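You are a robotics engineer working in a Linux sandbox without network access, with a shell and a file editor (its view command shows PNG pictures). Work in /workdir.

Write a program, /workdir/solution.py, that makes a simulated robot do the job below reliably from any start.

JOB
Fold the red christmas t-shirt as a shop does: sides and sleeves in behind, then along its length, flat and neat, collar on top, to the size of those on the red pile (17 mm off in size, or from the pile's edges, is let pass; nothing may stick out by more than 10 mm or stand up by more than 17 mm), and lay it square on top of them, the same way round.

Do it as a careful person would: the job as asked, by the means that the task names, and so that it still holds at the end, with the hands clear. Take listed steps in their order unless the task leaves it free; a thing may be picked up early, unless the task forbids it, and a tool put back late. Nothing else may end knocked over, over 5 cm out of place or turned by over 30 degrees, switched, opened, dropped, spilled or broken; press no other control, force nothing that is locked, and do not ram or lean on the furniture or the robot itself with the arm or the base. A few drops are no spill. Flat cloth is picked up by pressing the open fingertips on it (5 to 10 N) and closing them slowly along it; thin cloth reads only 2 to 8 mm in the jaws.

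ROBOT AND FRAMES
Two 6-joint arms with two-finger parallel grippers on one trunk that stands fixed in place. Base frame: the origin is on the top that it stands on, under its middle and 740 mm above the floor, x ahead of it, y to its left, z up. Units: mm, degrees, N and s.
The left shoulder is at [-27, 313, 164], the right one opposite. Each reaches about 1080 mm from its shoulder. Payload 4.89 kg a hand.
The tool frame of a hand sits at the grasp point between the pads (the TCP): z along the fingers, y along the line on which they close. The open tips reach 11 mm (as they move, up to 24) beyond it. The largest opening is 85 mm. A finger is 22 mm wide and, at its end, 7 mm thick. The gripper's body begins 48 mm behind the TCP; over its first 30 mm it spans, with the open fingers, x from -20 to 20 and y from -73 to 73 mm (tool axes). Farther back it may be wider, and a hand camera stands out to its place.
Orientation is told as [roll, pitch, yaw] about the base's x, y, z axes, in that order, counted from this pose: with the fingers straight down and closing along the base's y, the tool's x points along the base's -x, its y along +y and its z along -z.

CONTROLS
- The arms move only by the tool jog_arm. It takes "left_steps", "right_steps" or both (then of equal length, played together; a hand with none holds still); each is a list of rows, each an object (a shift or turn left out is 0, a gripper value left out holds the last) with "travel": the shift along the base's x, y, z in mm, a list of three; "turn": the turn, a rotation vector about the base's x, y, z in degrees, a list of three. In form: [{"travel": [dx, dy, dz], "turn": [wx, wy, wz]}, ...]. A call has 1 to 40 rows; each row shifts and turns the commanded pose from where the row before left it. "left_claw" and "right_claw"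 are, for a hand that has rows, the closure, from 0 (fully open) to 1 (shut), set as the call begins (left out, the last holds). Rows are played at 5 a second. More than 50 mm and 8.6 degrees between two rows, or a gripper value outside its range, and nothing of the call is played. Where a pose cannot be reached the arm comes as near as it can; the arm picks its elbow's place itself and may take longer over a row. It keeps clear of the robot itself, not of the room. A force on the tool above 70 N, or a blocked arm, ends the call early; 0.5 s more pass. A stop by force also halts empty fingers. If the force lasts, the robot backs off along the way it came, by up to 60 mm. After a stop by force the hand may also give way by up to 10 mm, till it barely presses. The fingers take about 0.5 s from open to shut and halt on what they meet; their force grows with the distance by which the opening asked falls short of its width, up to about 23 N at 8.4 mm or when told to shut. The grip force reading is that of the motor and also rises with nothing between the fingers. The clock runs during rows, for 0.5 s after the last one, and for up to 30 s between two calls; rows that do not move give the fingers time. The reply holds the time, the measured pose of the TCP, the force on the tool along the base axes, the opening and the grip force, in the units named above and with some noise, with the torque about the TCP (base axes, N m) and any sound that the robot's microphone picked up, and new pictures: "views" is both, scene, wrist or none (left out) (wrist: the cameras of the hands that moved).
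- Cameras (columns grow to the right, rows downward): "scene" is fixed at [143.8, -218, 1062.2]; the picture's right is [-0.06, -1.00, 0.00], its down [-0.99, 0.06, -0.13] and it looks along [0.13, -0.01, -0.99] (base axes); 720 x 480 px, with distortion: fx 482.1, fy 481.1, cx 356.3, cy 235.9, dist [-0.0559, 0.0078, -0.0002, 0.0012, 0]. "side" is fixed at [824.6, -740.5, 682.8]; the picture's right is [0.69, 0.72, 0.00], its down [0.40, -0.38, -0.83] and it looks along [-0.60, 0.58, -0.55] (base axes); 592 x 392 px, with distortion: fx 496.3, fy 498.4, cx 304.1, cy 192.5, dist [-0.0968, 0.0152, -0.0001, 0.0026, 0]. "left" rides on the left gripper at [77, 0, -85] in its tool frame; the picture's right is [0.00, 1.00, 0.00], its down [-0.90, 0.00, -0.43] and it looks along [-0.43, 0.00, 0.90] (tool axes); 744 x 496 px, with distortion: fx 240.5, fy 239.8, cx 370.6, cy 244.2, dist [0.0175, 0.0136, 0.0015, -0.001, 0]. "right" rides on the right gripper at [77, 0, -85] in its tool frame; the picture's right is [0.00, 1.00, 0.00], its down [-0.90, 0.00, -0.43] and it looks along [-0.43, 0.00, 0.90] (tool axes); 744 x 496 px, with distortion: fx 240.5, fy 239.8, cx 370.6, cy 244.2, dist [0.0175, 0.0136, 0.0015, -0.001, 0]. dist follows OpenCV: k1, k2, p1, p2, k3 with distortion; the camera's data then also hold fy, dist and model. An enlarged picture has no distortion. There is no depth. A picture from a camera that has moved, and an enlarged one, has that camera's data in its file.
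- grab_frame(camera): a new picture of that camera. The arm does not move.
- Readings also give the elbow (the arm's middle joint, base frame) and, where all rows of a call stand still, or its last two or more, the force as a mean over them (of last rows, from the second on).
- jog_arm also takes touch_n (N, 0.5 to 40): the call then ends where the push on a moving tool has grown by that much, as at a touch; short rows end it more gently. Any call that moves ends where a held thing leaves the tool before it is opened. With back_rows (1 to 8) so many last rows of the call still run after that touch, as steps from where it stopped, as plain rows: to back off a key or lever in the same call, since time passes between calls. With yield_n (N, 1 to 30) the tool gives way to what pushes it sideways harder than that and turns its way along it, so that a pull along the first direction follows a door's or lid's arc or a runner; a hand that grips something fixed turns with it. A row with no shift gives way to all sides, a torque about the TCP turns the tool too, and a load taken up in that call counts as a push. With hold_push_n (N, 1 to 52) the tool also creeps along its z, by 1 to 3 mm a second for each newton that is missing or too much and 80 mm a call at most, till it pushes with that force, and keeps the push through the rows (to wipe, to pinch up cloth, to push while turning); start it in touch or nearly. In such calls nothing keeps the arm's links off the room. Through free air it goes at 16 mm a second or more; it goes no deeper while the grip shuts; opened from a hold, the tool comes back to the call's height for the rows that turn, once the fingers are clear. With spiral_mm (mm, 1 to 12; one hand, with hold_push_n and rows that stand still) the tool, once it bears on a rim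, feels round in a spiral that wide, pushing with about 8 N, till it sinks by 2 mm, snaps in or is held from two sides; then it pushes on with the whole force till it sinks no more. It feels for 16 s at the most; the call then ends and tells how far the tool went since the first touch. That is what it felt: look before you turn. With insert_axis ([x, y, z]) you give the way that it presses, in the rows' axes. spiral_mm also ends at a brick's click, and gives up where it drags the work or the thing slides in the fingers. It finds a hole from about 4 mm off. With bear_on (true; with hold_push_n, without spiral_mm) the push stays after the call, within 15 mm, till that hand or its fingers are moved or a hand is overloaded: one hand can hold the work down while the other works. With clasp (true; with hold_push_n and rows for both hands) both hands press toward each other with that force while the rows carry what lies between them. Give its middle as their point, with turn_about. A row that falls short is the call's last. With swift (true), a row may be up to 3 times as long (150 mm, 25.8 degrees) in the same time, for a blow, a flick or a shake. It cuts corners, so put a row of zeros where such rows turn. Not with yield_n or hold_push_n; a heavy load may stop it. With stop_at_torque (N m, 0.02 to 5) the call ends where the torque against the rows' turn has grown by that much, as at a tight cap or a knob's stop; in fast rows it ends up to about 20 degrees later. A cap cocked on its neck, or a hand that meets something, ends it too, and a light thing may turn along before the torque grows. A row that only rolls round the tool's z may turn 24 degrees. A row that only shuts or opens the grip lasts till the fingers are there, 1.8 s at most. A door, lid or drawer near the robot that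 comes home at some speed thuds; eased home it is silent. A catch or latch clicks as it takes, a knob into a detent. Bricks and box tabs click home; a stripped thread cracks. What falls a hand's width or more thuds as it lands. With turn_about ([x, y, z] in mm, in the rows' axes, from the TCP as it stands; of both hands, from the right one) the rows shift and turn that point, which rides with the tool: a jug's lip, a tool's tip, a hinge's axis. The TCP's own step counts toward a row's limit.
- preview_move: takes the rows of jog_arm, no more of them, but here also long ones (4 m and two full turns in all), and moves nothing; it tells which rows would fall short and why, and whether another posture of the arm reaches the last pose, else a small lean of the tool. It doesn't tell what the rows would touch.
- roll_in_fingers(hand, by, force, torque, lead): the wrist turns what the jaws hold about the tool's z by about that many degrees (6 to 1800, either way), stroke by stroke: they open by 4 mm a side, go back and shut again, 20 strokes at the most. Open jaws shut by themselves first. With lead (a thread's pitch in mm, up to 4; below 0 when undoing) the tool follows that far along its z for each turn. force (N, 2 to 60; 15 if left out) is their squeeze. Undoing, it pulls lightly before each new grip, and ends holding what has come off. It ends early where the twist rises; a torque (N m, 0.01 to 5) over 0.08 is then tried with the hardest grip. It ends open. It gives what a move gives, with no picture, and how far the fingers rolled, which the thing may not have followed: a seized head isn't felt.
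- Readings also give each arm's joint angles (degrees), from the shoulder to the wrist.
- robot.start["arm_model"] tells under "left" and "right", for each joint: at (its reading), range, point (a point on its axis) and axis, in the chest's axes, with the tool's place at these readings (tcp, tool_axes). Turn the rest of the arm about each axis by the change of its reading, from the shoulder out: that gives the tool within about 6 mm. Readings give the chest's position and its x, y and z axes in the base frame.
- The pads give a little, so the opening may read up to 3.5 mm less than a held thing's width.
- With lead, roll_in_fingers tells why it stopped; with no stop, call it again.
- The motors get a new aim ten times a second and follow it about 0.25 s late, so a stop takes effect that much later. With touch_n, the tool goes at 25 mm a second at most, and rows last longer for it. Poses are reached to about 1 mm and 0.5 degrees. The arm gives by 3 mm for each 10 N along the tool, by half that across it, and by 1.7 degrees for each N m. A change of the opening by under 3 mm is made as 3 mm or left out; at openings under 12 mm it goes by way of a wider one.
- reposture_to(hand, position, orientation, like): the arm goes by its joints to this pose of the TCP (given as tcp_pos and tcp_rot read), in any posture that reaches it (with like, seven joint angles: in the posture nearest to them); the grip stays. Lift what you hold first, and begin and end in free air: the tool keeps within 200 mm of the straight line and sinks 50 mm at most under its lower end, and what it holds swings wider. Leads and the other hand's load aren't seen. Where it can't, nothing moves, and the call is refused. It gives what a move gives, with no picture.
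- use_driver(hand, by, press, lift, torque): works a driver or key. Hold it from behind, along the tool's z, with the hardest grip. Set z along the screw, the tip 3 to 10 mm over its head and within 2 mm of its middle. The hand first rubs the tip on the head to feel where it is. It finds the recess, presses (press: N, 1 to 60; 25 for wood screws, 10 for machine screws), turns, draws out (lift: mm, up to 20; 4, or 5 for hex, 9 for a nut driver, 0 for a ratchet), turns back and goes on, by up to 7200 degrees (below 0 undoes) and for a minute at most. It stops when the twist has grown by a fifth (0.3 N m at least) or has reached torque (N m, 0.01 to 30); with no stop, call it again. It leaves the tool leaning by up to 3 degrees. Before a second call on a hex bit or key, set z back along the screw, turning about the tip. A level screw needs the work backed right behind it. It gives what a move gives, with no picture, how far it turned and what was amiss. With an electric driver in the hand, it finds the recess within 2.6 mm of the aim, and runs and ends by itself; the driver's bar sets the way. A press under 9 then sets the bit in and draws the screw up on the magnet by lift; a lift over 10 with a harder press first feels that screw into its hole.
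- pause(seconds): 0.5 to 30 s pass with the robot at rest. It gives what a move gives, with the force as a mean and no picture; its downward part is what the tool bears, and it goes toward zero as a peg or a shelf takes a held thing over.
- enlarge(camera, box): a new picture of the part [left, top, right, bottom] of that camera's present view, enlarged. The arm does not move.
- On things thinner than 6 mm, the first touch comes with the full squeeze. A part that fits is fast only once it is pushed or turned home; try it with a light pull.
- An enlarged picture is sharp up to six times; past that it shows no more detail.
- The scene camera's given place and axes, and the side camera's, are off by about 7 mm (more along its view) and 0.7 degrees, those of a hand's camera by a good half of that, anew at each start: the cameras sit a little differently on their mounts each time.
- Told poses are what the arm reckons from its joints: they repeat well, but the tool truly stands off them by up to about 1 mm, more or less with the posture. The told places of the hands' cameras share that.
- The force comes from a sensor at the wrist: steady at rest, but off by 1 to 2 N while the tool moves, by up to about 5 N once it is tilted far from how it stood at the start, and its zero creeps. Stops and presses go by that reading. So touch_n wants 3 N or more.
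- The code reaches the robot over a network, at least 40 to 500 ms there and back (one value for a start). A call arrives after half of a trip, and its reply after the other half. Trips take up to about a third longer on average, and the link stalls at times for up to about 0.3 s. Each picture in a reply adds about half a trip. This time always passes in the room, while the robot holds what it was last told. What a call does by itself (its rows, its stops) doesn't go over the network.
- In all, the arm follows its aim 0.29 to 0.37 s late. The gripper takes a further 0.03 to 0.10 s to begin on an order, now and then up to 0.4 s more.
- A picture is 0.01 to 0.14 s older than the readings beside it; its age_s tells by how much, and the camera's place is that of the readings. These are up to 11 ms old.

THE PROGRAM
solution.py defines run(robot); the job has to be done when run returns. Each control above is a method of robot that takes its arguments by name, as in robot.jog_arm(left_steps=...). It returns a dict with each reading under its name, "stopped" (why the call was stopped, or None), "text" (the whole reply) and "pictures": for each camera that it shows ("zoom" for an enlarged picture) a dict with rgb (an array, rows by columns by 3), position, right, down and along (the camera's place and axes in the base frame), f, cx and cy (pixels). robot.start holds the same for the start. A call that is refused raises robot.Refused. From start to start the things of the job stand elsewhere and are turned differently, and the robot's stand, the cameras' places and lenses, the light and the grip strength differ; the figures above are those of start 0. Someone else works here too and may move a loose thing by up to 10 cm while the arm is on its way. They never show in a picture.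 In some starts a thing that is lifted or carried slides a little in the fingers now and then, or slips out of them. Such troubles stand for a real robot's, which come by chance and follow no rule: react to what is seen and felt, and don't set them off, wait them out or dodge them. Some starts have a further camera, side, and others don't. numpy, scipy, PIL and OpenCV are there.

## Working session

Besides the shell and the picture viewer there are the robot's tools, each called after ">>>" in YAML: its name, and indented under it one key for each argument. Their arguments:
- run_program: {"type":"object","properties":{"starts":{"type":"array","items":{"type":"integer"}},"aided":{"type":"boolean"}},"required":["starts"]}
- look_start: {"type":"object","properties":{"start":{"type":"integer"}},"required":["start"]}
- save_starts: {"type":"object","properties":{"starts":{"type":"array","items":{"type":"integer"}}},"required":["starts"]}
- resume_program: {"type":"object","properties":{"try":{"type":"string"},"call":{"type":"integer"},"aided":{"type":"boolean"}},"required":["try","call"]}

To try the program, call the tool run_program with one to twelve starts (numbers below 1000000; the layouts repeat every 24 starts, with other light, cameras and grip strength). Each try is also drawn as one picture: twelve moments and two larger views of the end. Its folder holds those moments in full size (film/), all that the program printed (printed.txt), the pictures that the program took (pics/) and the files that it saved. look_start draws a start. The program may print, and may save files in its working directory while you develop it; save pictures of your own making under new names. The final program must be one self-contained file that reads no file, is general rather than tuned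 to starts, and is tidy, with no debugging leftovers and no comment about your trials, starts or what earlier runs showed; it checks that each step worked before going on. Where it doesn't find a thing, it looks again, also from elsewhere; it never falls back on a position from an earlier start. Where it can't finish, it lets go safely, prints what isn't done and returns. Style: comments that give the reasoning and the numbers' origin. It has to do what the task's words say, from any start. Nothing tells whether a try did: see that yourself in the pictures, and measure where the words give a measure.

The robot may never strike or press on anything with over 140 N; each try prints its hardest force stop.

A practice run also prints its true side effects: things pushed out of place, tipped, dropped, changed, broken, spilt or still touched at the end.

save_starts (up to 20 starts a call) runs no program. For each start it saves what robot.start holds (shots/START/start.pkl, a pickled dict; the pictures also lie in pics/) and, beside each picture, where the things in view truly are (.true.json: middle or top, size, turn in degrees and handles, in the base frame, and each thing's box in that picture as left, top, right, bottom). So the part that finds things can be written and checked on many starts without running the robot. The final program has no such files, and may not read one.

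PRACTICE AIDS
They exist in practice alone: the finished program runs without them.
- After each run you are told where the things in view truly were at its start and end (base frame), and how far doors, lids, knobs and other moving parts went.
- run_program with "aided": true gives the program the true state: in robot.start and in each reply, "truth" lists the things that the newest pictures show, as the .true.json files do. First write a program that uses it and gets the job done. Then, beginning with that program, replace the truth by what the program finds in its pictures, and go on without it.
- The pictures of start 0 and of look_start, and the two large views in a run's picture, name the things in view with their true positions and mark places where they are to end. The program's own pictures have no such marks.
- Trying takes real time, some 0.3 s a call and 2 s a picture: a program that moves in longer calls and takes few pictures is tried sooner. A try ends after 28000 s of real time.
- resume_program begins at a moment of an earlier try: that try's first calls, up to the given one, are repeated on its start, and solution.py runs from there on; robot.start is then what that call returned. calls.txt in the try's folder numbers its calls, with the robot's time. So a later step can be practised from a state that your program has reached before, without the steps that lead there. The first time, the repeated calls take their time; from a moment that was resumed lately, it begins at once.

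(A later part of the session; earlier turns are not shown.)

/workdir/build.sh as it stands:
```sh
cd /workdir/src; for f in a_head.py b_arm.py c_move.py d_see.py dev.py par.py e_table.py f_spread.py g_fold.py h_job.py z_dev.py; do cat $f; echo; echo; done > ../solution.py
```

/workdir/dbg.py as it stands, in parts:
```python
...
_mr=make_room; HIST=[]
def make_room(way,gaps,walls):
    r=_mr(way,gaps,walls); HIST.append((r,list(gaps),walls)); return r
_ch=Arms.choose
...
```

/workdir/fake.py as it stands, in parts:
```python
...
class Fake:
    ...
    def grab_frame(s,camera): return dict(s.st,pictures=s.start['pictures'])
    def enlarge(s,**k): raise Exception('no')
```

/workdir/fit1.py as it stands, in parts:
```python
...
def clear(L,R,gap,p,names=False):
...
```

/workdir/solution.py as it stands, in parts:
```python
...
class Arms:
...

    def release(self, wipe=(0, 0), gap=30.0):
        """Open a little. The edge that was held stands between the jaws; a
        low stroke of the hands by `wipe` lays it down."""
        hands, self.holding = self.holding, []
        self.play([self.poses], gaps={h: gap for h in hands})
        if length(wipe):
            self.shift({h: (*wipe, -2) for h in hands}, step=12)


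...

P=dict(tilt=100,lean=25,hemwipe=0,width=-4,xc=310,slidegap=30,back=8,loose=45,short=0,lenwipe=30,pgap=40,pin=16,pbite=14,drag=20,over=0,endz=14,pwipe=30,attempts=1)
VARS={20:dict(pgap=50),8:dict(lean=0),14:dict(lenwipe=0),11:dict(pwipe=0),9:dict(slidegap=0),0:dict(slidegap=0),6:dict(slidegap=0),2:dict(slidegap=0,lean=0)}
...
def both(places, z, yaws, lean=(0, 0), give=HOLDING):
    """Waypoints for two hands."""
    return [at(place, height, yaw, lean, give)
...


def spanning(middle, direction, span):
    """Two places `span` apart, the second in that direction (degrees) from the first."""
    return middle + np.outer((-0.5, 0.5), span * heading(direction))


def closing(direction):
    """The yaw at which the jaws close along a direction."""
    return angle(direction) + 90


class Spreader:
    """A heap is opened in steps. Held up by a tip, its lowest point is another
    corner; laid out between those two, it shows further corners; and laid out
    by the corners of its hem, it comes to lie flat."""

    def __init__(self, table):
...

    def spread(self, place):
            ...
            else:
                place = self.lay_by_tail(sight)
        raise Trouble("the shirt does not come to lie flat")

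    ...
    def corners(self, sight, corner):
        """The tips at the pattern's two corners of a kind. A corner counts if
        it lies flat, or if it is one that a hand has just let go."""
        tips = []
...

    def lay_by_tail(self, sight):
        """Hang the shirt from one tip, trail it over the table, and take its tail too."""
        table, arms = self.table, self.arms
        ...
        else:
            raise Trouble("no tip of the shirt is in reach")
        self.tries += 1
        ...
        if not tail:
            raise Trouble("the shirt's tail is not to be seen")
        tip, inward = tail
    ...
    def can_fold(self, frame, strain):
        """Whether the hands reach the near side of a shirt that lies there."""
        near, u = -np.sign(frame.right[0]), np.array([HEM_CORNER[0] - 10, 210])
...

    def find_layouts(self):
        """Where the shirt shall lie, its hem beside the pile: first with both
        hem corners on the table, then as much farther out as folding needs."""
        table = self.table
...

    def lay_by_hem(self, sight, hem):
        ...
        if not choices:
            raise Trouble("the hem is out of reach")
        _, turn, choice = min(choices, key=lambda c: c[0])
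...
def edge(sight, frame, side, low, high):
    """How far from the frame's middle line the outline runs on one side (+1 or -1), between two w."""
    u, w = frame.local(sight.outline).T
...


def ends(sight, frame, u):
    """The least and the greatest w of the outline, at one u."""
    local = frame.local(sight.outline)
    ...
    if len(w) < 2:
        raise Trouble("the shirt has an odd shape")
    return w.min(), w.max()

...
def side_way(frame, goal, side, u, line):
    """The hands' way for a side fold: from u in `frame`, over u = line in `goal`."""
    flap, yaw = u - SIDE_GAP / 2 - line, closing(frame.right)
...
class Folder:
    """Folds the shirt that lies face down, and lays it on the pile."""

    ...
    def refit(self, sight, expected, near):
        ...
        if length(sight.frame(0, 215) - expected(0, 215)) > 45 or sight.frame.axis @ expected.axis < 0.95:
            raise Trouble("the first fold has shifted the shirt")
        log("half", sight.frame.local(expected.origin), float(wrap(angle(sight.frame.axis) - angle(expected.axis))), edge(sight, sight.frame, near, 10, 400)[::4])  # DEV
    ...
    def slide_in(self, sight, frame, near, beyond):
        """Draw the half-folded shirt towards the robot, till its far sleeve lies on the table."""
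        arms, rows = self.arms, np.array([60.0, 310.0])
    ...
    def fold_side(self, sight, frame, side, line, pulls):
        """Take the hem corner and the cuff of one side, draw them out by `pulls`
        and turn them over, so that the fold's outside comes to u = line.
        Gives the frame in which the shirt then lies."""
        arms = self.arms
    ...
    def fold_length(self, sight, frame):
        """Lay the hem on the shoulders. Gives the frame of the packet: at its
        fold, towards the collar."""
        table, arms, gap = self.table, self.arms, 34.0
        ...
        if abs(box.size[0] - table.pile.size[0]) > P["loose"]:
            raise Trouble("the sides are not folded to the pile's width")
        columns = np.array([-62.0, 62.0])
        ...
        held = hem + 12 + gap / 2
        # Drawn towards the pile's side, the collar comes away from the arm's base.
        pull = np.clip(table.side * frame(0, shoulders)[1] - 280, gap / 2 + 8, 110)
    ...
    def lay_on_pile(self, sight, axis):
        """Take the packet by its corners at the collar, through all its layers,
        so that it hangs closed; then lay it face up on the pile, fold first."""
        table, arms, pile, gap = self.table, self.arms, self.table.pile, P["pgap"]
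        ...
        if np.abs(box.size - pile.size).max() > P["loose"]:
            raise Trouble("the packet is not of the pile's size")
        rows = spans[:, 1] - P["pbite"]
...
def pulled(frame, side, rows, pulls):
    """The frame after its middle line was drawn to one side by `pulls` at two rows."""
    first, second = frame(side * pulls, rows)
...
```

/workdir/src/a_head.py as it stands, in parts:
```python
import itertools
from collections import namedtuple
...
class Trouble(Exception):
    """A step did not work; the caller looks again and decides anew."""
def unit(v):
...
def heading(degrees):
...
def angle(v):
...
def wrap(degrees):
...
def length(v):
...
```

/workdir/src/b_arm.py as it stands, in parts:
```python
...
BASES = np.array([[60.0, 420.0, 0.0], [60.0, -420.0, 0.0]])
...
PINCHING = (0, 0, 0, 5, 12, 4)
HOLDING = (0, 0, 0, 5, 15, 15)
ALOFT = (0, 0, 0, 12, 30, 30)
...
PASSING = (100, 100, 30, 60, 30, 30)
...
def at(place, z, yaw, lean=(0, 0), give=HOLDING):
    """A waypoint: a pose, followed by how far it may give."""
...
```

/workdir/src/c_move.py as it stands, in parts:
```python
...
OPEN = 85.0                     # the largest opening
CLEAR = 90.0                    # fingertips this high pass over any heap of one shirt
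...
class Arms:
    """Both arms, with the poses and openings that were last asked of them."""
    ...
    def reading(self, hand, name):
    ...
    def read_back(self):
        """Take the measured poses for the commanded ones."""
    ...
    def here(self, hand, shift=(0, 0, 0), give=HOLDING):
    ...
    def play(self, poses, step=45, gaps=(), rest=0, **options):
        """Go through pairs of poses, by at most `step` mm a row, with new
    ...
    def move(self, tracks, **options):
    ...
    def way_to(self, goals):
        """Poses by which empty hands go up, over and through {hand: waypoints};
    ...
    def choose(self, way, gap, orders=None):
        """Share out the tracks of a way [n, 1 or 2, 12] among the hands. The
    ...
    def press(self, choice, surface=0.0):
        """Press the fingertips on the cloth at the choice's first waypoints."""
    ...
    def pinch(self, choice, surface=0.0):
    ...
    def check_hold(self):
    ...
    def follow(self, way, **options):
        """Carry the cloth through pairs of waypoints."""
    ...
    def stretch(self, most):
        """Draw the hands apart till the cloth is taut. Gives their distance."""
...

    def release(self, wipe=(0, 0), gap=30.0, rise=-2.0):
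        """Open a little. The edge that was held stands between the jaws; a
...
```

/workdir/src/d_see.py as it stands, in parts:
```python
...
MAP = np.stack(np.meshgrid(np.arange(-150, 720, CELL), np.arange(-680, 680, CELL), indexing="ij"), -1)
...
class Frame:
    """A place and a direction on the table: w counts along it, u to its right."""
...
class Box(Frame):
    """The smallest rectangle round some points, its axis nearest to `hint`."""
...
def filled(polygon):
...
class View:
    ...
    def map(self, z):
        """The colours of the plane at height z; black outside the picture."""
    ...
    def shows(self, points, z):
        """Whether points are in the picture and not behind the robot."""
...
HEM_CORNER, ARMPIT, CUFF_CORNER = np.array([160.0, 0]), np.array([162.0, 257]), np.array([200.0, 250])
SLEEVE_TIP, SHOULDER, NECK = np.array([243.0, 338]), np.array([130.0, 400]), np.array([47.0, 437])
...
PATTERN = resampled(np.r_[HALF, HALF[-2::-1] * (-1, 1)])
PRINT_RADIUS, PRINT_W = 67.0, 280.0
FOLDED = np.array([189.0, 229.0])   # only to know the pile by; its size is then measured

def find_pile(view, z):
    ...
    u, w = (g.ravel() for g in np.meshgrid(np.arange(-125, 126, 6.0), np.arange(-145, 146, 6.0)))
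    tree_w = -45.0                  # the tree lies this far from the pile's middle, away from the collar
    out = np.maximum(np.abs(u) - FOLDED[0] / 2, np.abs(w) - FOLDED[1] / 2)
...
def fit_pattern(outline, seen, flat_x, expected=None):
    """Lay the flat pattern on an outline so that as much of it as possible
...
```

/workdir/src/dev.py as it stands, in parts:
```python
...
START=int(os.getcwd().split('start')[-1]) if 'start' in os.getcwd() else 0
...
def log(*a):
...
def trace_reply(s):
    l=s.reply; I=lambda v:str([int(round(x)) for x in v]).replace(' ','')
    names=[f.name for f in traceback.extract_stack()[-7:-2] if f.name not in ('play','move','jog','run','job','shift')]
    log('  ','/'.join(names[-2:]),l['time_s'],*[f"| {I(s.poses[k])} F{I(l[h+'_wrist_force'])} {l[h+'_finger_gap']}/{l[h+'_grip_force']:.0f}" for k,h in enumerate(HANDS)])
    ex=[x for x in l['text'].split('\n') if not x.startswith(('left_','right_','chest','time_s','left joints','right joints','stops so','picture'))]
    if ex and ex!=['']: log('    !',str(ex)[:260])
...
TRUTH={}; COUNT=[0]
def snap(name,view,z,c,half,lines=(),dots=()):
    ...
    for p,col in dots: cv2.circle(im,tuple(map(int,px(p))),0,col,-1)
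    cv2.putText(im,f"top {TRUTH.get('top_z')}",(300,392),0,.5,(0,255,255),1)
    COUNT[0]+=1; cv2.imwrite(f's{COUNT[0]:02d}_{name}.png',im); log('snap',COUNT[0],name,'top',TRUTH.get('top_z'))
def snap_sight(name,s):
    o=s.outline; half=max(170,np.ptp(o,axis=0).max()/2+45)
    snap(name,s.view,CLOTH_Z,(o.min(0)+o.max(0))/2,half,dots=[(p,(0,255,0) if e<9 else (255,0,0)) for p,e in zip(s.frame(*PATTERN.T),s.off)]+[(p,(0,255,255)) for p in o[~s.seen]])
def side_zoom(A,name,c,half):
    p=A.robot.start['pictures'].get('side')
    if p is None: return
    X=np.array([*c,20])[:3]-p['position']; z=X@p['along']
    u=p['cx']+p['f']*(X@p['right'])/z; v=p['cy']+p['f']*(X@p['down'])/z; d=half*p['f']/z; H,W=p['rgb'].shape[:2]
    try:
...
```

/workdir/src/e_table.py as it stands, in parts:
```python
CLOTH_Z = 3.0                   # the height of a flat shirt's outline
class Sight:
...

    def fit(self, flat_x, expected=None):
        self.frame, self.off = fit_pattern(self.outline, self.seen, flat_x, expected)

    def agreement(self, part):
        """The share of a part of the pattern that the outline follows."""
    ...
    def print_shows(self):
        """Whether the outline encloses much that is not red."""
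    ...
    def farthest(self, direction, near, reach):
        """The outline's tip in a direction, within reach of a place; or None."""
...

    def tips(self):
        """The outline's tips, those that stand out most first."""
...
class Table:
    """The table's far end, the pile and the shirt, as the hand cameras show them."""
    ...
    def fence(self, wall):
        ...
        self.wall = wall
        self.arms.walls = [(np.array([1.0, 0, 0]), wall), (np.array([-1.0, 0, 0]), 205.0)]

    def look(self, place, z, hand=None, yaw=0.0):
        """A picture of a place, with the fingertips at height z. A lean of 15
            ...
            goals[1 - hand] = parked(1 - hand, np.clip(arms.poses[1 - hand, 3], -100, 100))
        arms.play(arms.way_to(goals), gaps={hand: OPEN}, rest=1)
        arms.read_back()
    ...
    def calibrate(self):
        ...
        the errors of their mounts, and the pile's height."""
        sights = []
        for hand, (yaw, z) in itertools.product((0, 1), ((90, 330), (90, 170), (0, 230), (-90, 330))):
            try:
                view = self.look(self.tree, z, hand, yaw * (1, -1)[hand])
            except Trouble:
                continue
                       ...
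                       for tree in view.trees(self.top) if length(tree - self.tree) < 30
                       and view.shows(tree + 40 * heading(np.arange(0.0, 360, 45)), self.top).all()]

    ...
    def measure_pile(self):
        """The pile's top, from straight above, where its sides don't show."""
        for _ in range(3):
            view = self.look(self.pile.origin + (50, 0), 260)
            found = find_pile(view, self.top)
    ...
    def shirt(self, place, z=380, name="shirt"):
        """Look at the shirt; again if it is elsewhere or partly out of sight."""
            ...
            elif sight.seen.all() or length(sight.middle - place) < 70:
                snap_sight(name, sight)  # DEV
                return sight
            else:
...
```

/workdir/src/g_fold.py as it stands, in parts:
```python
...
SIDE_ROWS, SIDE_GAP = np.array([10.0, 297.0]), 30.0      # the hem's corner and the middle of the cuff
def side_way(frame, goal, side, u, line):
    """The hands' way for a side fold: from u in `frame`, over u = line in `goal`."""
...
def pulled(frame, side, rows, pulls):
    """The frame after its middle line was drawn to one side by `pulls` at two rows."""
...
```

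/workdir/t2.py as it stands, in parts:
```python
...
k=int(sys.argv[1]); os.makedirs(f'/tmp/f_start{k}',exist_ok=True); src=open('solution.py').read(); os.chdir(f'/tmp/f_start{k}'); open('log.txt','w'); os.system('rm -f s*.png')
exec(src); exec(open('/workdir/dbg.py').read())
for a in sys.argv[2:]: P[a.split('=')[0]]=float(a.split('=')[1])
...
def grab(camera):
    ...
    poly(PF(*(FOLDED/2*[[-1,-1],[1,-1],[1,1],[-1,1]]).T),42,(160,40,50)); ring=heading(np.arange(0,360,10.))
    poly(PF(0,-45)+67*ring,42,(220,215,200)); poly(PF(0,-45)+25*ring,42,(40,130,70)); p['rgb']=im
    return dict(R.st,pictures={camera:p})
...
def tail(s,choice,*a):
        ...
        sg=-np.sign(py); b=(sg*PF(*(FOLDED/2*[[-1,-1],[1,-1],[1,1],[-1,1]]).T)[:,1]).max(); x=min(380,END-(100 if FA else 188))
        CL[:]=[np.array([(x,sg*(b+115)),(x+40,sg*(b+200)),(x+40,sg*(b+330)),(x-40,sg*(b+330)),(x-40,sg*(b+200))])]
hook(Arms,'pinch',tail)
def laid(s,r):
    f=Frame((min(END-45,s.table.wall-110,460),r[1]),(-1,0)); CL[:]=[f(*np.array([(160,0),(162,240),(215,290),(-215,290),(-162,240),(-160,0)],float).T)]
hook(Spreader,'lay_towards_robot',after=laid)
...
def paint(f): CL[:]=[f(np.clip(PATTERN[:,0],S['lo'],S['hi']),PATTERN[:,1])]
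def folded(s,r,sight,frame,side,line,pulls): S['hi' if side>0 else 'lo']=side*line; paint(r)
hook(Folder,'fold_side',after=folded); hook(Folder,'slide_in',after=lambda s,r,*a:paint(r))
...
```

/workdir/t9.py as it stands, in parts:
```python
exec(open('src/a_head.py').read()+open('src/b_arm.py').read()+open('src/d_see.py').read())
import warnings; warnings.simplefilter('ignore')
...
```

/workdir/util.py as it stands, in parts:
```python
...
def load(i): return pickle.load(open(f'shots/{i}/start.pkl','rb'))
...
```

```bash
cd /workdir && python3 - <<'E'
s=open('src/c_move.py').read()
a=s.index('    def release(')
s=s[:a]+'''    def release(self, wipe=(0, 0), gap=30.0):
        """Open a little, and rise clear. The edge that was held stands between
        the jaws; a low stroke of the hands by `wipe` lays it down first."""
        hands, self.holding = self.holding, []
        if hands:
            self.play([self.poses], gaps={h: gap for h in hands})
            self.move({h: [self.here(h, (*wipe, 0)), self.here(h, (*wipe, 50), ALOFT)] for h in hands}, step=14)
'''
open('src/c_move.py','w').write(s)

s=open('src/d_see.py').read()
s=s.replace('''FOLDED = np.array([189.0, 229.0])   # only''','''FOLDED = np.array([182.0, 222.0])   # only''')
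s=s.replace("tree_w = -45.0 ","tree_w = -55.0 ")
open('src/d_see.py','w').write(s)

s=open('src/e_table.py').read()
s=s.replace('''    def fit(self, flat_x, expected=None):
        self.frame, self.off = fit_pattern(self.outline, self.seen, flat_x, expected)
''','''    def fit(self, flat_x, expected=None):
        self.frame, self.off = fit_pattern(self.outline, self.seen, flat_x, expected)
        snap_sight(self)  # DEV
''')
s=s.replace('''    def tips(self):''','''    def corner(self, local):
        """The outline's tip at a corner of the pattern, if that corner lies flat."""
        place, near = self.frame(*local), length(PATTERN - local) < 50
        tip = self.farthest(self.frame(*unit(local - (0, 200))) - self.frame.origin, place, 50)
        if tip is None:
            return None
        # A pleat may have shifted the corner; it then still has the pattern's shape.
        off = spatial.cKDTree(self.outline[self.seen]).query(self.frame(*PATTERN[near].T) + tip[0] - place)[0]
        return tip if self.agreement(near) > 0.6 or (off < 8).mean() > 0.85 else None

    def tips(self):''')
s=s.replace("self.arms.walls = [(np.array([1.0, 0, 0]), wall),","self.arms.walls = [(np.array([1.0, 0, 0]), wall - 8),")
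s=s.replace("arms.play(arms.way_to(goals), gaps={hand: OPEN}, rest=1)","arms.gaps[hand] = OPEN\n        arms.play(arms.way_to({h: [goal] for h, goal in goals.items()}), rest=1)")
s=s.replace('''        sights = []
        for hand, (yaw, z) in itertools.product((0, 1), ((90, 330), (90, 170), (0, 230), (-90, 330))):
            try:
                view = self.look(self.tree, z, hand, yaw * (1, -1)[hand])
''','''        # Seen from the table's middle, the tree is not behind the nearer arm's shoulder.
        sights, place = [], np.array([max(self.tree[0], 240), self.tree[1] - 80 * np.sign(self.tree[1])])
        for hand, (yaw, z) in itertools.product((0, 1), ((90, 320), (0, 220), (-90, 320))):
            try:
                view = self.look(place - (60 * (yaw == 0), 0), z, hand, yaw * (1, -1)[hand])
''')
s=s.replace("view.shows(tree + 40 * heading","view.shows(tree + 32 * heading")
s=s.replace("view = self.look(self.pile.origin + (50, 0), 260)","view = self.look(self.pile.origin + (10, 0), 300)")
s=s.replace("                snap_sight(name, sight)  # DEV\n","                sight.name = name  # DEV\n")
open('src/e_table.py','w').write(s)

s=open('src/dev.py').read()
a=s.index('def snap_sight'); b=s.index('def side_zoom')
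s=s[:a]+'''def snap_sight(s):
    o=s.outline; half=max(170,np.ptp(o,axis=0).max()/2+45)
    dots=[(p,(0,255,0) if e<9 else (255,0,0)) for p,e in zip(s.frame(*PATTERN.T),s.off)] if s.frame else []
    snap(s.name,s.view,CLOTH_Z,(o.min(0)+o.max(0))/2,half,dots=dots+[(p,(0,255,255)) for p in o[~s.seen]])
'''+s[b:]
s=s.replace("    cv2.putText(im,f\"top","    for k,p in enumerate(TRUTH.get('own_corners',[]) if name=='shirt' else []): cv2.circle(im,tuple(map(int,px(np.array(p[:2])))),4,(0,255,255) if k<2 else (255,255,0),-1)\n    cv2.putText(im,f\"top")
s=s.replace("names=[f.name for f in traceback.extract_stack()[-7:-2] if f.name not in ('play','move','jog','run','job','shift')]","names=[f.name for f in traceback.extract_stack()[-7:-1] if f.name not in ('play','move','jog','run','job','shift')]")
s=s.replace("'stops so','picture'))]","'stops so','picture')) and 'as much as was asked' not in x]")
open('src/dev.py','w').write(s)
E
cat > src/f_spread.py <<'E'
# ---------------------------------------------------------------------------
# Spreading the shirt: flat, face down, its hem towards the pile's side
# ---------------------------------------------------------------------------

SIDES = np.array([[-1, 1], [1, 1]])


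def both(places, z, yaws, lean=(0, 0), give=HOLDING):
    """Waypoints for two hands."""
    return np.array([at(place, height, yaw, lean, give)
                     for place, height, yaw in zip(places, np.broadcast_to(z, 2), np.broadcast_to(yaws, 2))])


def spanning(middle, direction, span):
    """Two places `span` apart, the second in that direction (degrees) from the first."""
    return middle + np.outer((-0.5, 0.5), span * heading(direction))


def closing(direction):
    """The yaw at which the jaws close along a direction."""
    return angle(direction) + 90


class Spreader:
    """A heap is opened in steps. Held up by a tip, its lowest point is another
    corner; laid out between those two, it shows further corners; and laid out
    by the corners of its hem, it comes to lie flat."""

    def __init__(self, table):
        self.table, self.arms = table, table.arms
        self.layouts, self.tries = self.find_layouts(), 0
        self.forget()

    def forget(self):
        # For each end just let go: where it lies, and where it would lie if taut.
        # Between the ends and the robot the cloth is bunched up, till `flat_from`.
        self.ends, self.flat_from = [], -np.inf

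    def spread(self, place):
        self.forget()
        for _ in range(P["lays"]):
            sight = self.table.shirt(place)
            sight.fit((self.flat_from, self.table.end))
            if self.is_ready(sight):
                return sight
            hem, sleeves = self.corners(sight, HEM_CORNER), self.corners(sight, SLEEVE_TIP)
            tips = self.tips(sight)
            log("spread", sight.agreement(slice(None)), [c is not None for c in hem + sleeves], sight.print_shows())  # DEV
            self.forget()
            if all(hem):
                place = self.lay_by_hem(sight, hem)
            elif all(sleeves):
                place = self.lay_by_sleeves(sleeves)
            else:
                place = self.lay_by_tail(tips)
        raise Trouble("the shirt does not come to lie flat")

    def is_ready(self, sight):
        table, frame = self.table, sight.frame
        on_table = frame(*PATTERN.T)[:, 0] < table.end - 12
        trunk = on_table & ((PATTERN[:, 1] < 220) | (np.abs(PATTERN[:, 0]) < 105))
        log("ready?", sight.agreement(trunk), frame.origin, float(angle(frame.axis)), sight.print_shows())  # DEV
        return (sight.agreement(trunk) > 0.75 and not sight.print_shows() and frame.axis[1] * table.side > 0.9
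                and length(frame.origin - self.layouts[1].origin) < 70 and self.can_fold(frame, 80))

    def corners(self, sight, corner):
        """The tips at the pattern's two corners of a kind. A corner counts if
        it lies flat, or if it is one that a hand has just let go."""
        tips, share = [], sight.agreement(slice(None))
        for local in SIDES * corner:
            place, tip = sight.frame(*local), sight.corner(local)
            if share < 0.22 or place[0] < self.flat_from:
                tip = None
            if tip is None and share > 0.55 and place[0] > self.table.end - 15:
                tip = place, unit(sight.middle - place)         # it hangs over the edge
            for end, taut in self.ends if tip is None and share >= 0.22 else ():
                if abs(taut[1] - place[1]) < 60 and -50 < taut[0] - place[0] < 180:
                    tip = sight.farthest(unit(end - sight.middle), end, 60)
            tips.append(tip)
        return tips

    def tips(self, sight):
        """Tips to hang the shirt from, the most promising first."""
        tips = [tip for tip in sight.tips() if tip[0][0] < self.table.end - 15]
        if self.flat_from > 0:
            # What hung lowest between the hands is a corner that neither held.
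            apex = sight.farthest(np.array([1.0, 0]), sight.middle, 400)
            flat = [sight.corner(local) for local in SIDES * HEM_CORNER if sight.frame(*local)[0] > self.flat_from]
            return [tip for tip in flat + [apex] if tip and tip[0][0] < self.table.end - 15][:1] + tips

        # From the collar both hem corners hang equally low and would be caught
        # together; of a heap's two ends, the blunter is less likely the collar.
        def bluntness(tip):
            return (filled(sight.outline) & (length(MAP - tip[0]) < 45)).sum()

        tips = sorted(tips[:2], key=bluntness, reverse=True) + tips[2:4]
        self.tries += 1     # after a try that led nowhere, another tip comes first
        return [tips[k] for k in np.roll(np.arange(len(tips)), 1 - self.tries)]

    def lay_by_tail(self, tips):
        """Hang the shirt from one tip, trail it over the table, and take its tail too."""
        table, arms = self.table, self.arms
        holder, outwards = int(table.side < 0), table.place(0, 1)
        x, out = min(380, table.end - 100, table.wall - 180), table.border + 120
        for tip, inward in tips:
            try:
                choice = arms.choose([[at(tip + 12 * inward, z, closing(inward), give=give)]
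                                      for z, give in ((0, PINCHING), (130, ALOFT))], 40, [(holder,)])
                log("tip", tip, inward)  # DEV
                arms.pinch(choice, 2)
                break
            except Trouble:
                if arms.holding:
                    raise
        else:
            raise Trouble("no tip of the shirt is in reach")
        yaw = 90 if arms.poses[holder, 3] > 0 else -90
        # The shirt's longest diagonal is 525 mm. The tail is dragged a little,
        # so that corners which hang at different lengths come apart.
        arms.move({holder: [arms.here(holder, (0, 0, 130), ALOFT)] + [
            at(table.place(x, out + far), z, yaw, give=ALOFT)
            for far, z in ((0, 540), (20, 490), (120, 400), (250, 320), (380, 260))]})
        arms.check_hold()
        tail = table.sight(table.look(table.place(x - 30, out + 40), 280, 1 - holder))
        if tail: snap("tail", tail.view, 3, table.place(x, out + 100), 200)  # DEV
        tail = tail and tail.farthest(-outwards, table.place(x, out + 80), 240)
        if not tail:
            raise Trouble("the shirt's tail is not to be seen")
        tip, inward = tail
        log("tail", tip, inward)  # DEV
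        arms.pinch(arms.choose([[at(tip + P["tbite"] * inward, 0, closing(inward), give=PINCHING)]], P["tgap"], [(1 - holder,)]))
        span = length(arms.poses[0, :3] - arms.poses[1, :3]) - 15
        places = spanning(self.hanging_place(), -90, span)
        yaws = np.floor(arms.poses[:, 3] / 180) * 180 + 90
        arms.follow([[arms.here(h, (0, 0, 100 * (h != holder)), ALOFT) for h in (0, 1)],
                     both(places, 380, yaws, give=ALOFT)])
        # Only a diagonal is this long; the other sleeve then hangs 312 mm below it.
        span = arms.stretch(540)
        return self.lay_towards_robot(span, 312 if span > 480 else 270)

    def lay_by_sleeves(self, sleeves):
        tips, inward = (np.array(v) for v in zip(*sleeves))
        grasps = tips + 12 * inward
        grasps[:, 0] = np.minimum(grasps[:, 0], self.table.end - 22)
        middle, direction, span = grasps.mean(0), angle(grasps[1] - grasps[0]), length(grasps[1] - grasps[0]) - 30
        turn = (-direction) % 180 - 90
        yaws = closing(inward)
        last_yaws = np.floor((yaws + turn) / 180) * 180 + 90
        way = [both(grasps, 0, yaws, give=PINCHING), both(spanning(middle, direction, span), 150, yaws, give=ALOFT)]
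        way += [both(spanning(middle + t * (self.hanging_place() - middle), direction + t * turn, span),
                     380, yaws + t * (last_yaws - yaws), give=ALOFT) for t in (0.5, 1)]
        choice = self.arms.choose(way, 36, [(0, 1) if grasps[0, 1] > grasps[1, 1] else (1, 0)])
        self.arms.pinch(choice)
        self.arms.follow(choice.way[1:])
        return self.lay_towards_robot(self.arms.stretch(540), SLEEVE_TIP[1] + 8)

    def hanging_place(self):
        return self.table.place(min(400, self.table.wall - 130), self.table.border + 215)

    def lay_towards_robot(self, span, depth):
        """Draw the shirt, which hangs `depth` below the hands, over the table
        so that its lower edge lies flat."""
        table, arms = self.table, self.arms
        out, yaws, span = table.border + 215, arms.poses[:, 3], span - 12
        far, last_span = min(table.end - 35, table.wall - 110, 510), min(span - 50, 330)
        # The outer hand has to keep 205 mm from the base of its arm.
        beside = max(BASES[0, 1] - (out + last_span / 2), 0)
        near = max(BASES[0, 0] + np.sqrt(max(205 ** 2 - beside ** 2, 0)), 185) + 15
        # Trailing cloth sags so that each mm of height costs about 0.68 mm of
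        # its length. The hands stop pulling where its edge has come to `far`.
        last_z = np.clip((depth - (far - near)) / 0.68, 45, 260)
        way = [both(spanning(table.place(x, out), -90, apart), z, yaws, give=ALOFT)
               for x, z, apart in ((far + 30, 370, span), (far + 30, 310, span),
                                   ((far + near) / 2, (310 + last_z) / 2, span - 10),
                                   (near, last_z, min(span - 30, 380)), (near - 15, 22, last_span))]
        arms.follow(way)
        self.ends = list(zip(way[-1][:, :2], spanning(table.place(near - 15, out), -90, span + 40)))
        self.flat_from = near + 10
        log("laid", float(near), float(far), float(last_z))  # DEV
        arms.release(gap=25)
        return table.place((far + near) / 2 - 30, out)

    def can_fold(self, frame, strain):
        """Whether the hands reach the near side of a shirt that lies there."""
        near, u = -np.sign(frame.right[0]), np.array([HEM_CORNER[0] - 10, 215])
        way = side_way(frame, pulled(frame, near, SIDE_ROWS, np.full(2, 21)), near, u, self.table.pile.size[0] / 2)
        try:
            return self.arms.choose(way, SIDE_GAP).cost < strain
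        except Trouble:
            return False

    def find_layouts(self):
        """Where the shirt shall lie, its hem beside the pile: first with both
        hem corners on the table, then as much farther out as folding needs."""
        table = self.table
        out, layouts = max(table.border + 28, -110), []
        for x in np.arange(min(table.end - 178, table.wall - 280, 330), min(table.wall - 230, 390), 15):
            # The collar touches down far enough out to pass the nearest arm's shoulder.
            layouts.append(Frame(table.place(x, out), table.place(min(x + P["tilt"], 410, table.wall - 195) - x, 455)))
            if self.can_fold(layouts[-1], 35):
                break
        log("layouts", layouts[0].origin, layouts[-1].origin, layouts[-1].axis)  # DEV
        return layouts[0], layouts[-1]

    def lay_by_hem(self, sight, hem):
        table, arms, frame = self.table, self.arms, sight.frame
        grasps = np.array([tip for tip, _ in hem]) + 10 * frame.axis + np.outer((13, -13), frame.right)
        grasps[:, 0] = np.minimum(grasps[:, 0], table.end - 20)
        middle, direction = grasps.mean(0), angle(grasps[1] - grasps[0])
        span = min(length(grasps[1] - grasps[0]), 2 * HEM_CORNER[0] - 26)
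        flat = sight.agreement(slice(None)) > 0.55
        goal, axis = self.layouts[int(flat)].origin, self.layouts[int(flat)].axis
        # The collar touches down 470 mm from the hem's place and is then drawn a little.
        top, yaw = goal + 490 * axis, closing(frame.axis)
        lifted = middle + 100 * frame.axis

        def rising(turn):
            return [both(grasps, 0, yaw, give=PINCHING),
                    both(spanning(middle + 50 * frame.axis, direction, span - 20), 150, yaw, give=ALOFT)] + [
                both(spanning(lifted + t * (top - lifted), direction + share * turn, span - 20), z, yaw + share * turn, give=ALOFT)
                for t, share, z in ((0.1, 0.25, 400), (0.3, 0.6, 450), (0.65, 0.9, 450))]

        def laying(direction, span, yaws):
            # The hem's edge ends 25 mm beyond the fingertips.
            return [both(spanning(goal + (25 + far) * axis, direction, span), z, yaws, -lean * P["lean"] * axis, give)
                    for far, z, lean, give in ((465, 440, 1, ALOFT), (465, 395, 1, ALOFT), (340, 340, 1, ALOFT),
                                               (170, 190, 0.8, ALOFT), (50, 50, 0.5, ALOFT), (0, 8, 0.3, HOLDING))]

        # Drawn with its trunk trailing as it now lies, the shirt keeps its upper
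        # face up; after half a turn more it shows the other. If the face is not
        # known, the easier way is taken.
        keep = wrap(angle(axis) - angle(frame.axis))
        worth = 0 if not flat else 1000 if sight.print_shows() else -1000
        choices = []
        for turn, bonus in ((keep, -worth), (keep - 180, worth), (keep + 180, worth)):
            # The arm on the working side ends at the nearer corner, or the arms would cross.
            order = (0, 1) if (heading(direction + turn)[0] > 0) == (table.side > 0) else (1, 0)
            try:
                if abs(turn) < (215 if flat else 150):
                    choice = arms.choose(rising(turn) + laying(direction + turn, span, yaw + turn), 30, [order])
                    choices.append((choice.cost - bonus, turn, choice))
            except Trouble:
                continue
        if not choices:
            raise Trouble("the hem is out of reach")
        _, turn, choice = min(choices, key=lambda c: c[0])
        log("hem", float(keep), float(turn), worth, choice.hands, goal, axis)  # DEV

        def spanned(way, span):
            way = way.copy()
            way[..., :2] = way[..., :2].mean(1, keepdims=True) + unit(way[..., :2] - way[:, ::-1, :2]) * span / 2
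            return way

        arms.pinch(choice)
        arms.follow([*choice.way[1:5], *spanned(choice.way[5:6], span - 20)])
        span = arms.stretch(2 * HEM_CORNER[0]) - 8
        arms.follow(spanned(choice.way[6:], span), step=35)
        self.ends = [(place, place) for place in arms.poses[:, :2].copy()]
        arms.release(-P["hemwipe"] * axis, 25)
        return goal + 210 * axis
E
```

```text
(no output)
```

```bash
cd /workdir && cat > src/g_fold.py <<'E'
# ---------------------------------------------------------------------------
# Folding
# ---------------------------------------------------------------------------

def edge(sight, frame, side, low, high):
    """How far from the frame's middle line the outline runs on one side (+1 or -1), between two w."""
    u, w = frame.local(sight.outline).T
    stations = np.arange(low, high + 1, 8.0)
    return np.array([np.max(side * u[np.abs(w - station) < 4], initial=0) for station in stations])


def ends(sight, frame, u):
    """The least and the greatest w of the outline, at one u."""
    local = frame.local(sight.outline)
    w = local[np.abs(local[:, 0] - u) < 6, 1]
    if len(w) < 2:
        raise Trouble("the shirt has an odd shape")
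    return w.min(), w.max()


def pulled(frame, side, rows, pulls):
    """The frame after its middle line was drawn to one side by `pulls` at two rows."""
    first, second = frame(side * pulls, rows)
    axis = unit(second - first)
    return Frame(first - rows[0] * axis, axis)


SIDE_ROWS, SIDE_GAP = np.array([10.0, P["cuffw"]]), P["sgap"]      # the hem's corner and the cuff


def side_way(frame, goal, side, u, line):
    """The hands' way for a side fold: from u in `frame`, over u = line in `goal`."""
    flap, yaw = u - SIDE_GAP / 2 - line, closing(frame.right)
    last_yaw = yaw + wrap(angle(goal.axis) - angle(frame.axis))
    rows = SIDE_ROWS + (0, P["sspread"])
    way = [both(frame(side * u, SIDE_ROWS), 0, yaw, give=PINCHING), both(frame(side * (u + 4), SIDE_ROWS), 14, yaw)]
    return way + [both(goal(side * (line + out * flap + back * np.array([P["back0"], P["back1"]])), rows),
                       z + up * np.minimum(0.8 * flap, P["sup"]), last_yaw, -side * lean * P["slean"] * goal.right)
                  for out, back, z, up, lean in ((1, 0, 14, 0, 0), (0.5, 0, 10, 0.7, 0), (-0.1, 0, 10, 1, 0.3),
                                                 (-0.7, 1, 12, 0.5, 0.8), (-1, 1, P["sz"], 0, 1))]


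class Folder:
    """Folds the shirt that lies face down, and lays it on the pile."""

    def __init__(self, table):
        self.table, self.arms = table, table.arms

    def fold_sides(self, sight):
        """Gives the strip's frame."""
        table = self.table
        width = table.pile.size[0] + P["width"]
        near = -int(np.sign(sight.frame.right[0]))
        sight = self.look_again(self.fold_side(sight, near, width / 2, (0, 0)), near)
        beyond = sight.frame(-near * np.array([HEM_CORNER[0] + 10, 235]), SIDE_ROWS)[:, 0] - min(table.end - 8, table.wall - 55)
        if beyond.max() > 12:
            sight = self.look_again(self.slide_in(sight, near, beyond), near)
        first = np.median(edge(sight, sight.frame, near, 30, 370))
        # Far enough from the arms' bases for the hands to reach the collar later.
        x = min(P["xc"], table.wall - 275)
        pulls = x - sight.frame(0, np.array([10.0, 295.0]))[:, 0]
        return self.fold_side(sight, -near, width - first + P["second"], pulls)

    def look_again(self, expected, near):
        """The shirt after the first fold."""
        sight = self.table.shirt(expected(-near * 40, 215), 340, "half")
        sight.fit((-np.inf, self.table.end), expected)
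        if sight.agreement((PATTERN[:, 0] * near < 60) & (PATTERN[:, 1] < 220)) < 0.3:
            raise Trouble("the first fold has shifted the shirt")
        log("half", sight.frame.local(expected.origin), float(wrap(angle(sight.frame.axis) - angle(expected.axis))), edge(sight, sight.frame, near, 10, 400)[::4])  # DEV
        return sight

    def slide_in(self, sight, near, beyond):
        """Draw the half-folded shirt towards the robot, till its far sleeve lies on the table."""
        arms, frame, rows = self.arms, sight.frame, np.array([60.0, 310.0])
        u = np.array([edge(sight, frame, near, w, w)[0] for w in rows])
        # The collar's end may gain on the hem till the shirt lies square.
        pulls = np.array([max(beyond[0], beyond[1] - np.ptp(rows) * max(frame.axis[0], 0), 22), max(beyond[1], 22)])
        gap = P["slidegap"]
        inset = 12 if gap else 20
        goal = pulled(frame, near, rows, pulls)
        yaw = closing(frame.right) if gap else closing(frame.axis)
        last_yaw = yaw + wrap(angle(goal.axis) - angle(frame.axis))
        log("slide", pulls, u)  # DEV
        choice = arms.choose([both(frame(near * (u - inset), rows), 0, yaw, give=PINCHING),
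                              both(goal(near * (u - inset - gap / 2), rows), 10, last_yaw, give=PINCHING)], gap)
        if gap:
            arms.pinch(choice, 1)
            arms.follow(choice.way[1:], step=20)
            arms.release(near * 25 * goal.right)
        else:
            arms.press(choice, 1)
            last = choice.way[-1, :, :6].copy()
            last[:, 2] = arms.poses[:, 2]
            arms.play([last], step=12)
            arms.shift({0: (0, 0, 50), 1: (0, 0, 50)})
        return goal

    def fold_side(self, sight, side, line, pulls):
        """Take the hem corner and the cuff of one side, draw them out by `pulls`
        and turn them over, so that the fold's outside comes to u = line.
        Gives the frame in which the shirt then lies."""
        arms, frame = self.arms, sight.frame
        u = np.array([np.median(edge(sight, frame, side, w - 8, w + 8)) for w in SIDE_ROWS + (4, 0)]) - P["sbite"]
        u -= np.maximum(frame(side * u, SIDE_ROWS)[:, 0] - (self.table.end - 20), 0)
        # The inner jaw gathers half the opening; a little more pull makes the cloth taut.
        goal = pulled(frame, side, SIDE_ROWS, np.maximum(pulls, SIDE_GAP / 2 + P["spull"]))
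        log("side", side, float(line), u, np.array(pulls, float), goal.origin, float(angle(goal.axis)))  # DEV
        choice = arms.choose(side_way(frame, goal, side, u, line), SIDE_GAP)
        arms.pinch(choice)
        arms.follow(choice.way[1:], step=P["sstep"])
        if P["zoom"]: hand_zoom(arms, "held")  # DEV
        arms.release(-side * P["swipe"] * goal.right, P["srel"])
        return goal

    def fold_length(self, frame):
        """Lay the hem on the shoulders. Gives the frame of the packet: at its
        fold, towards the collar."""
        table, arms, gap = self.table, self.arms, P["lgap"]
        sight = table.shirt(frame(0, 215), 300, "strip")
        snap_sight(sight)  # DEV
        side_zoom(arms, "strip", frame(0, 290), 150)  # DEV
        box = Box(sight.outline, frame.axis)
        frame = Frame(box(0, -box.size[1] / 2), box.axis)
        log("strip", box.size, edge(sight, frame, -1, 10, 400)[::4], edge(sight, frame, 1, 10, 400)[::4], ends(sight, frame, -78), ends(sight, frame, 78))  # DEV
        if P["stop"] == "strip": raise Done  # DEV
        if abs(box.size[0] - table.pile.size[0]) > P["loose"]:
            raise Trouble("the sides are not folded to the pile's width")
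        columns = np.array([-1, 1]) * P["lcol"]
        hem = np.array([ends(sight, frame, u)[0] for u in columns])
        shoulders = np.mean([ends(sight, frame, u)[1] for u in (-78, 78)])
        held = hem + P["lbite"] + gap / 2
        # Drawn towards the pile's side, the collar comes away from the arm's base.
        pull = np.clip(table.side * frame(0, shoulders)[1] - 280, gap / 2 + 8, 110)
        goal = Frame(frame(0, -pull), frame.axis)
        last = shoulders - (held - hem) + P["lover"]
        line, flap = (held + last) / 2, (last - held) / 2
        yaw = closing(frame.axis)
        low = table.top + 25 if pull > 40 else 25
        way = [both(frame(columns, hem + P["lbite"]), 0, yaw, give=PINCHING), both(frame(columns, hem + 16), low, yaw)]
        way += [both(goal(columns, line + out * flap), z, yaw, lean * P["llean"] * frame.axis)
                for out, z, lean in ((-1 + 0.002 * low, low, 0), (-0.4, 115, 0), (0.3, 115, 0.3), (0.8, 65, 0.8), (1, P["lz"], 1))]
        choice = arms.choose(way, gap)
        arms.pinch(choice, 2)
        arms.follow(choice.way[1:], step=30)
        arms.release(P["lwipe"] * frame.axis, P["lrel"])
        return Frame(goal(0, line.mean()), frame.axis)

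    def lay_on_pile(self, frame):
        """Take the packet by its corners at the collar, through all its layers,
        so that it hangs closed; then lay it face up on the pile, fold first."""
        table, arms, pile, gap = self.table, self.arms, self.table.pile, P["pgap"]
        sight = table.shirt(frame(0, 115), 250, "packet")
        snap_sight(sight)  # DEV
        side_zoom(arms, "packet", frame(0, 115), 150)  # DEV
        box = Box(sight.outline, frame.axis)
        frame = Frame(box(0, -box.size[1] / 2), box.axis)
        columns = np.array([-1, 1]) * (box.size[0] / 2 - P["pin"])
        spans = np.array([ends(sight, frame, u) for u in columns])
        log("packet", box.size, spans, edge(sight, frame, -1, 10, 200)[::4], edge(sight, frame, 1, 10, 200)[::4])  # DEV
        if P["stop"] == "packet": raise Done  # DEV
        if np.abs(box.size - pile.size).max() > P["loose"]:
            raise Trouble("the packet is not of the pile's size")
        rows = spans[:, 1] - P["pbite"]
        grasps = frame(columns, rows)
        hang = rows.mean() - gap / 2
        goal = Frame(pile(0, -box.size[1] / 2), pile.axis)
        turn, yaw = wrap(angle(-pile.axis) - angle(frame.axis)), closing(frame.axis)
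        direction, span = angle(grasps[1] - grasps[0]), length(grasps[1] - grasps[0])
        over, high = frame(0, 60), table.top + hang + 50
        way = [both(grasps, 0, yaw, give=PINCHING)]
        way += [both(frame(columns, rows - back), z, yaw, give=give)
                for back, z, give in ((20, 60, HOLDING), (90, 180, ALOFT), (rows.mean() - 60, high, ALOFT))]
        way += [both(spanning((over + goal(0, -20)) / 2, direction + turn / 2, span), high, yaw + turn / 2, give=ALOFT)]
        held = rows - gap / 2
        way += [both(goal(-columns, held - hang + w), table.top + z, yaw + turn, lean * P["plean"] * pile.axis, ALOFT if z > 80 else HOLDING)
                for w, z, lean in ((-P["drag"], hang + 45, 0), (-P["drag"], hang - 5, 0), (0.25 * hang, 0.8 * hang, 0.3),
                                   (0.7 * hang, 0.42 * hang, 0.7), (hang + P["over"], P["endz"], 1))]
        choice = arms.choose(way, gap)
        arms.pinch(choice, 4)
        arms.follow(choice.way[1:6], step=35, rest=2)
        side_zoom(arms, "hang", (*goal(0, -20), 170), 200)  # DEV
        arms.follow(choice.way[6:], step=25)
        arms.release(P["pwipe"] * pile.axis, P["prel"])
E
cat > src/h_job.py <<'E'
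# ---------------------------------------------------------------------------
# The job
# ---------------------------------------------------------------------------

def set_down(table):
    """After trouble: lower whatever is still held beside the pile, let go and rise."""
    arms = table.arms
    arms.read_back()
    holding = [h for h in arms.holding if arms.reading(h, "finger_gap") >= 0.5]
    if holding and arms.poses[holding, 2].max() > CLEAR:
        shift = table.place(min(320, table.end - 130), table.border + 250) - arms.poses[holding, :2].mean(0)
        for tracks in ({h: [arms.here(h, (*shift, max(0, 450 - arms.poses[h, 2])), ALOFT),
                            arms.here(h, (*shift, CLEAR - arms.poses[h, 2]), ALOFT)] for h in holding},
                       {h: [arms.here(h, (0, 0, CLEAR - arms.poses[h, 2]), PASSING)] for h in holding}):
            with contextlib.suppress(Trouble):
                arms.move(tracks)
                break
    arms.holding = sorted(set(arms.holding) | {h for h in (0, 1) if arms.poses[h, 2] < CLEAR - 5})
    with contextlib.suppress(Trouble):
        arms.release()


def job(table, spreader, folder, place, stage="spread"):
    frame = Frame(place - 215 * table.place(0, 1), table.place(0, 1))  # DEV
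    if stage == "spread":
        sight = spreader.spread(place)
        if P["stop"] == "flat": raise Done  # DEV
        frame = folder.fold_sides(sight)
    if stage in ("spread", "strip"):
        frame = folder.fold_length(frame)
    else: frame = Frame(place - 115 * table.place(0, 1), table.place(0, 1))  # DEV
    if P["stop"] != "packet": table.measure_pile()
    folder.lay_on_pile(frame)
    view = table.look(table.pile.origin + (10, 0), 300)
    snap("final", view, table.top + 20, table.pile.origin, 160, [table.pile.corners()])  # DEV
    side_zoom(table.arms, "final", (*table.pile.origin, 50), 150)  # DEV


def run(robot):
    arms = Arms(robot)
    table = Table(arms)
    save_table(table)  # DEV
    spreader, folder = Spreader(table), Folder(table)
    place = table.place(260, 110)
    for _ in range(P["attempts"]):
        try:
            job(table, spreader, folder, place)
            return
        except Trouble as why:
            print("Trouble:", why)
            log("TROUBLE", why, traceback.extract_tb(why.__traceback__)[1:][-4:])  # DEV
            set_down(table)
            place = table.place(280, table.border + 220)
            if arms.reply["time_s"] > P["tmax"]: return  # DEV
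E
sed -i 's/^import itertools/import contextlib\nimport itertools/' src/a_head.py
cat > src/par.py <<'E'
P=dict(lays=9,attempts=3,tmax=300,tbite=7,tgap=32,tilt=100,lean=25,hemwipe=0,zoom=0,stop='',loose=45,
 cuffw=297.,sgap=30.,sbite=11,spull=6,sspread=0,back0=8,back1=0,sup=75,slean=0,sz=9,sstep=25,swipe=35,srel=30,width=-2,second=-3,xc=310,slidegap=0,
 lgap=34.,lbite=12,lcol=62.,lover=22,llean=0,lz=20,lwipe=30,lrel=30,
 pgap=50,pin=16,pbite=14,drag=10,over=12,endz=14,pwipe=30,plean=0,prel=30)
LEAN=dict(slean=35,sz=14,srel=16,llean=35,lz=28,lrel=18,plean=25,endz=20,prel=20)
TIPH=dict(cuffw=322.)
VARS={20:LEAN,8:{**LEAN,**TIPH},14:TIPH,16:{**LEAN,'sgap':24.,'sbite':7,'lgap':28.,'lbite':8},11:{},9:{**LEAN,**TIPH,'sspread':8},0:{**LEAN,'slidegap':30},19:TIPH,6:{**LEAN,**TIPH},2:{'slidegap':30},13:LEAN,1:LEAN}
P.update(VARS.get(START,{}))
E
cat > src/z_dev.py <<'E'
_run=run
def run(robot):
    t0=time.time(); c0=time.process_time()
    try:
        if robot.start['time_s']>0:
            arms=Arms(robot); arms.gaps=[float(np.clip(arms.reading(h,'finger_gap'),0,85)) for h in (0,1)]
            table=Table.__new__(Table); table.arms=arms; d=pickle.load(open(f"/workdir/runs/{P['src']}_start{START}/table.pkl",'rb'))
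            table.__dict__.update(d); table.pile=Box(*d['pile']); table.fence(d['wall']); save_table(table)
            globals()['SIDE']=d.get('sidecam')
            job(table,Spreader(table) if P['stage']=='spread' else None,Folder(table),table.place(*P['place']),P['stage'])
        else: _run(robot)
    except Done: pass
    except Exception as e: log('EXC',traceback.format_exc()[-900:]); print('EXC',str(e)[:150])
    log('real',time.time()-t0,time.process_time()-c0)
E
python3 - <<'E'
s=open('/workdir/src/dev.py').read()
s=s.replace("    p=A.robot.start['pictures'].get('side')\n","    p=SIDE or A.robot.start['pictures'].get('side')\n")
s=s.replace("H,W=p['rgb'].shape[:2]","H,W=392,592")
s+='''SIDE=None
class Done(Exception): pass
def save_table(t):
    d={k:v for k,v in t.__dict__.items() if k!='arms'}; d['pile']=(t.pile.corners(),t.pile.axis)
    p=t.arms.robot.start['pictures'].get('side'); d['sidecam']=d.get('sidecam') or (p and {k:v for k,v in p.items() if k!='rgb'})
    pickle.dump(d,open('table.pkl','wb'))
def hand_zoom(A,name):
    side_zoom(A,name,(*A.poses[np.argmax(np.abs(A.poses[:,1])),:2],20),90)
'''
open('/workdir/src/dev.py','w').write(s)
s=open('/workdir/fake.py').read()
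s=s.replace("    def enlarge(","    def preview_move(s,**k):\n        assert all(1<=len(v)<=40 for v in k.values()); return dict(text='every row is in reach')\n    def enlarge(")
open('/workdir/fake.py','w').write(s)
s=open('/workdir/dbg.py').read()
s=s.replace("def make_room(way,gaps,walls):\n    r=_mr(way,gaps,walls)","def make_room(way,gaps,walls,*a):\n    r=_mr(way,gaps,walls,*a)")
open('/workdir/dbg.py','w').write(s)
s=open('/workdir/t2.py').read()
s=s.replace("PF(0,-45)","PF(0,-55)").replace("def laid(s,r):","def laid(s,r,*a):").replace("min(END-45,s.table.wall-110,460)","min(END-35,s.table.wall-110,460)")
s=s.replace("def folded(s,r,sight,frame,side,line,pulls)","def folded(s,r,sight,side,line,pulls)")
s=s.replace("(x,sg*(b+115)),(x+40,sg*(b+200)),(x+40,sg*(b+330)),(x-40,sg*(b+330)),(x-40,sg*(b+200))","(x,sg*(b+165)),(x+40,sg*(b+230)),(x+40,sg*(b+380)),(x-40,sg*(b+380)),(x-40,sg*(b+230))")
s=s.replace("exec(src);","exec(src); P['attempts']=1;")
open('/workdir/t2.py','w').write(s)
E
sh build.sh; cat > dry.sh <<'E'
for k in "$@"; do echo $k; done | OMP_NUM_THREADS=1 xargs -P2 -I{} python3 t2.py {} 2>&1 | cut -c1-330
E
time sh dry.sh 20 0
```

```text
20 t 186.8 real 18.4 18.2 ['11.5 [10]', '0.05 [0]', '0.0 [1]', '50.3 [01]', '7.9 [10]', '11.9 [10]', '11.7 [10]', '5.7 [10]', '3.5 [01]', '21.3 [10]'] layouts [330, -70.7] [330, -70.7] [0.17, 0.98]
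0 t 199.4 real 21.0 20.8 ['22.7 [01]', '1.55 [1]', '0.0 [0]', '49.9 [01]', '11.7 [10]', '22.9 [01]', '22.5 [01]', '6.4 [01] ', '5.6 [01]', '17.3 [01]', '51.1 [01]'] layouts [270.5, 58.3] [270.5, 58.3] [0.21, -0.98]
real	0m21.828s
user	0m39.719s
sys	0m0.555s
```

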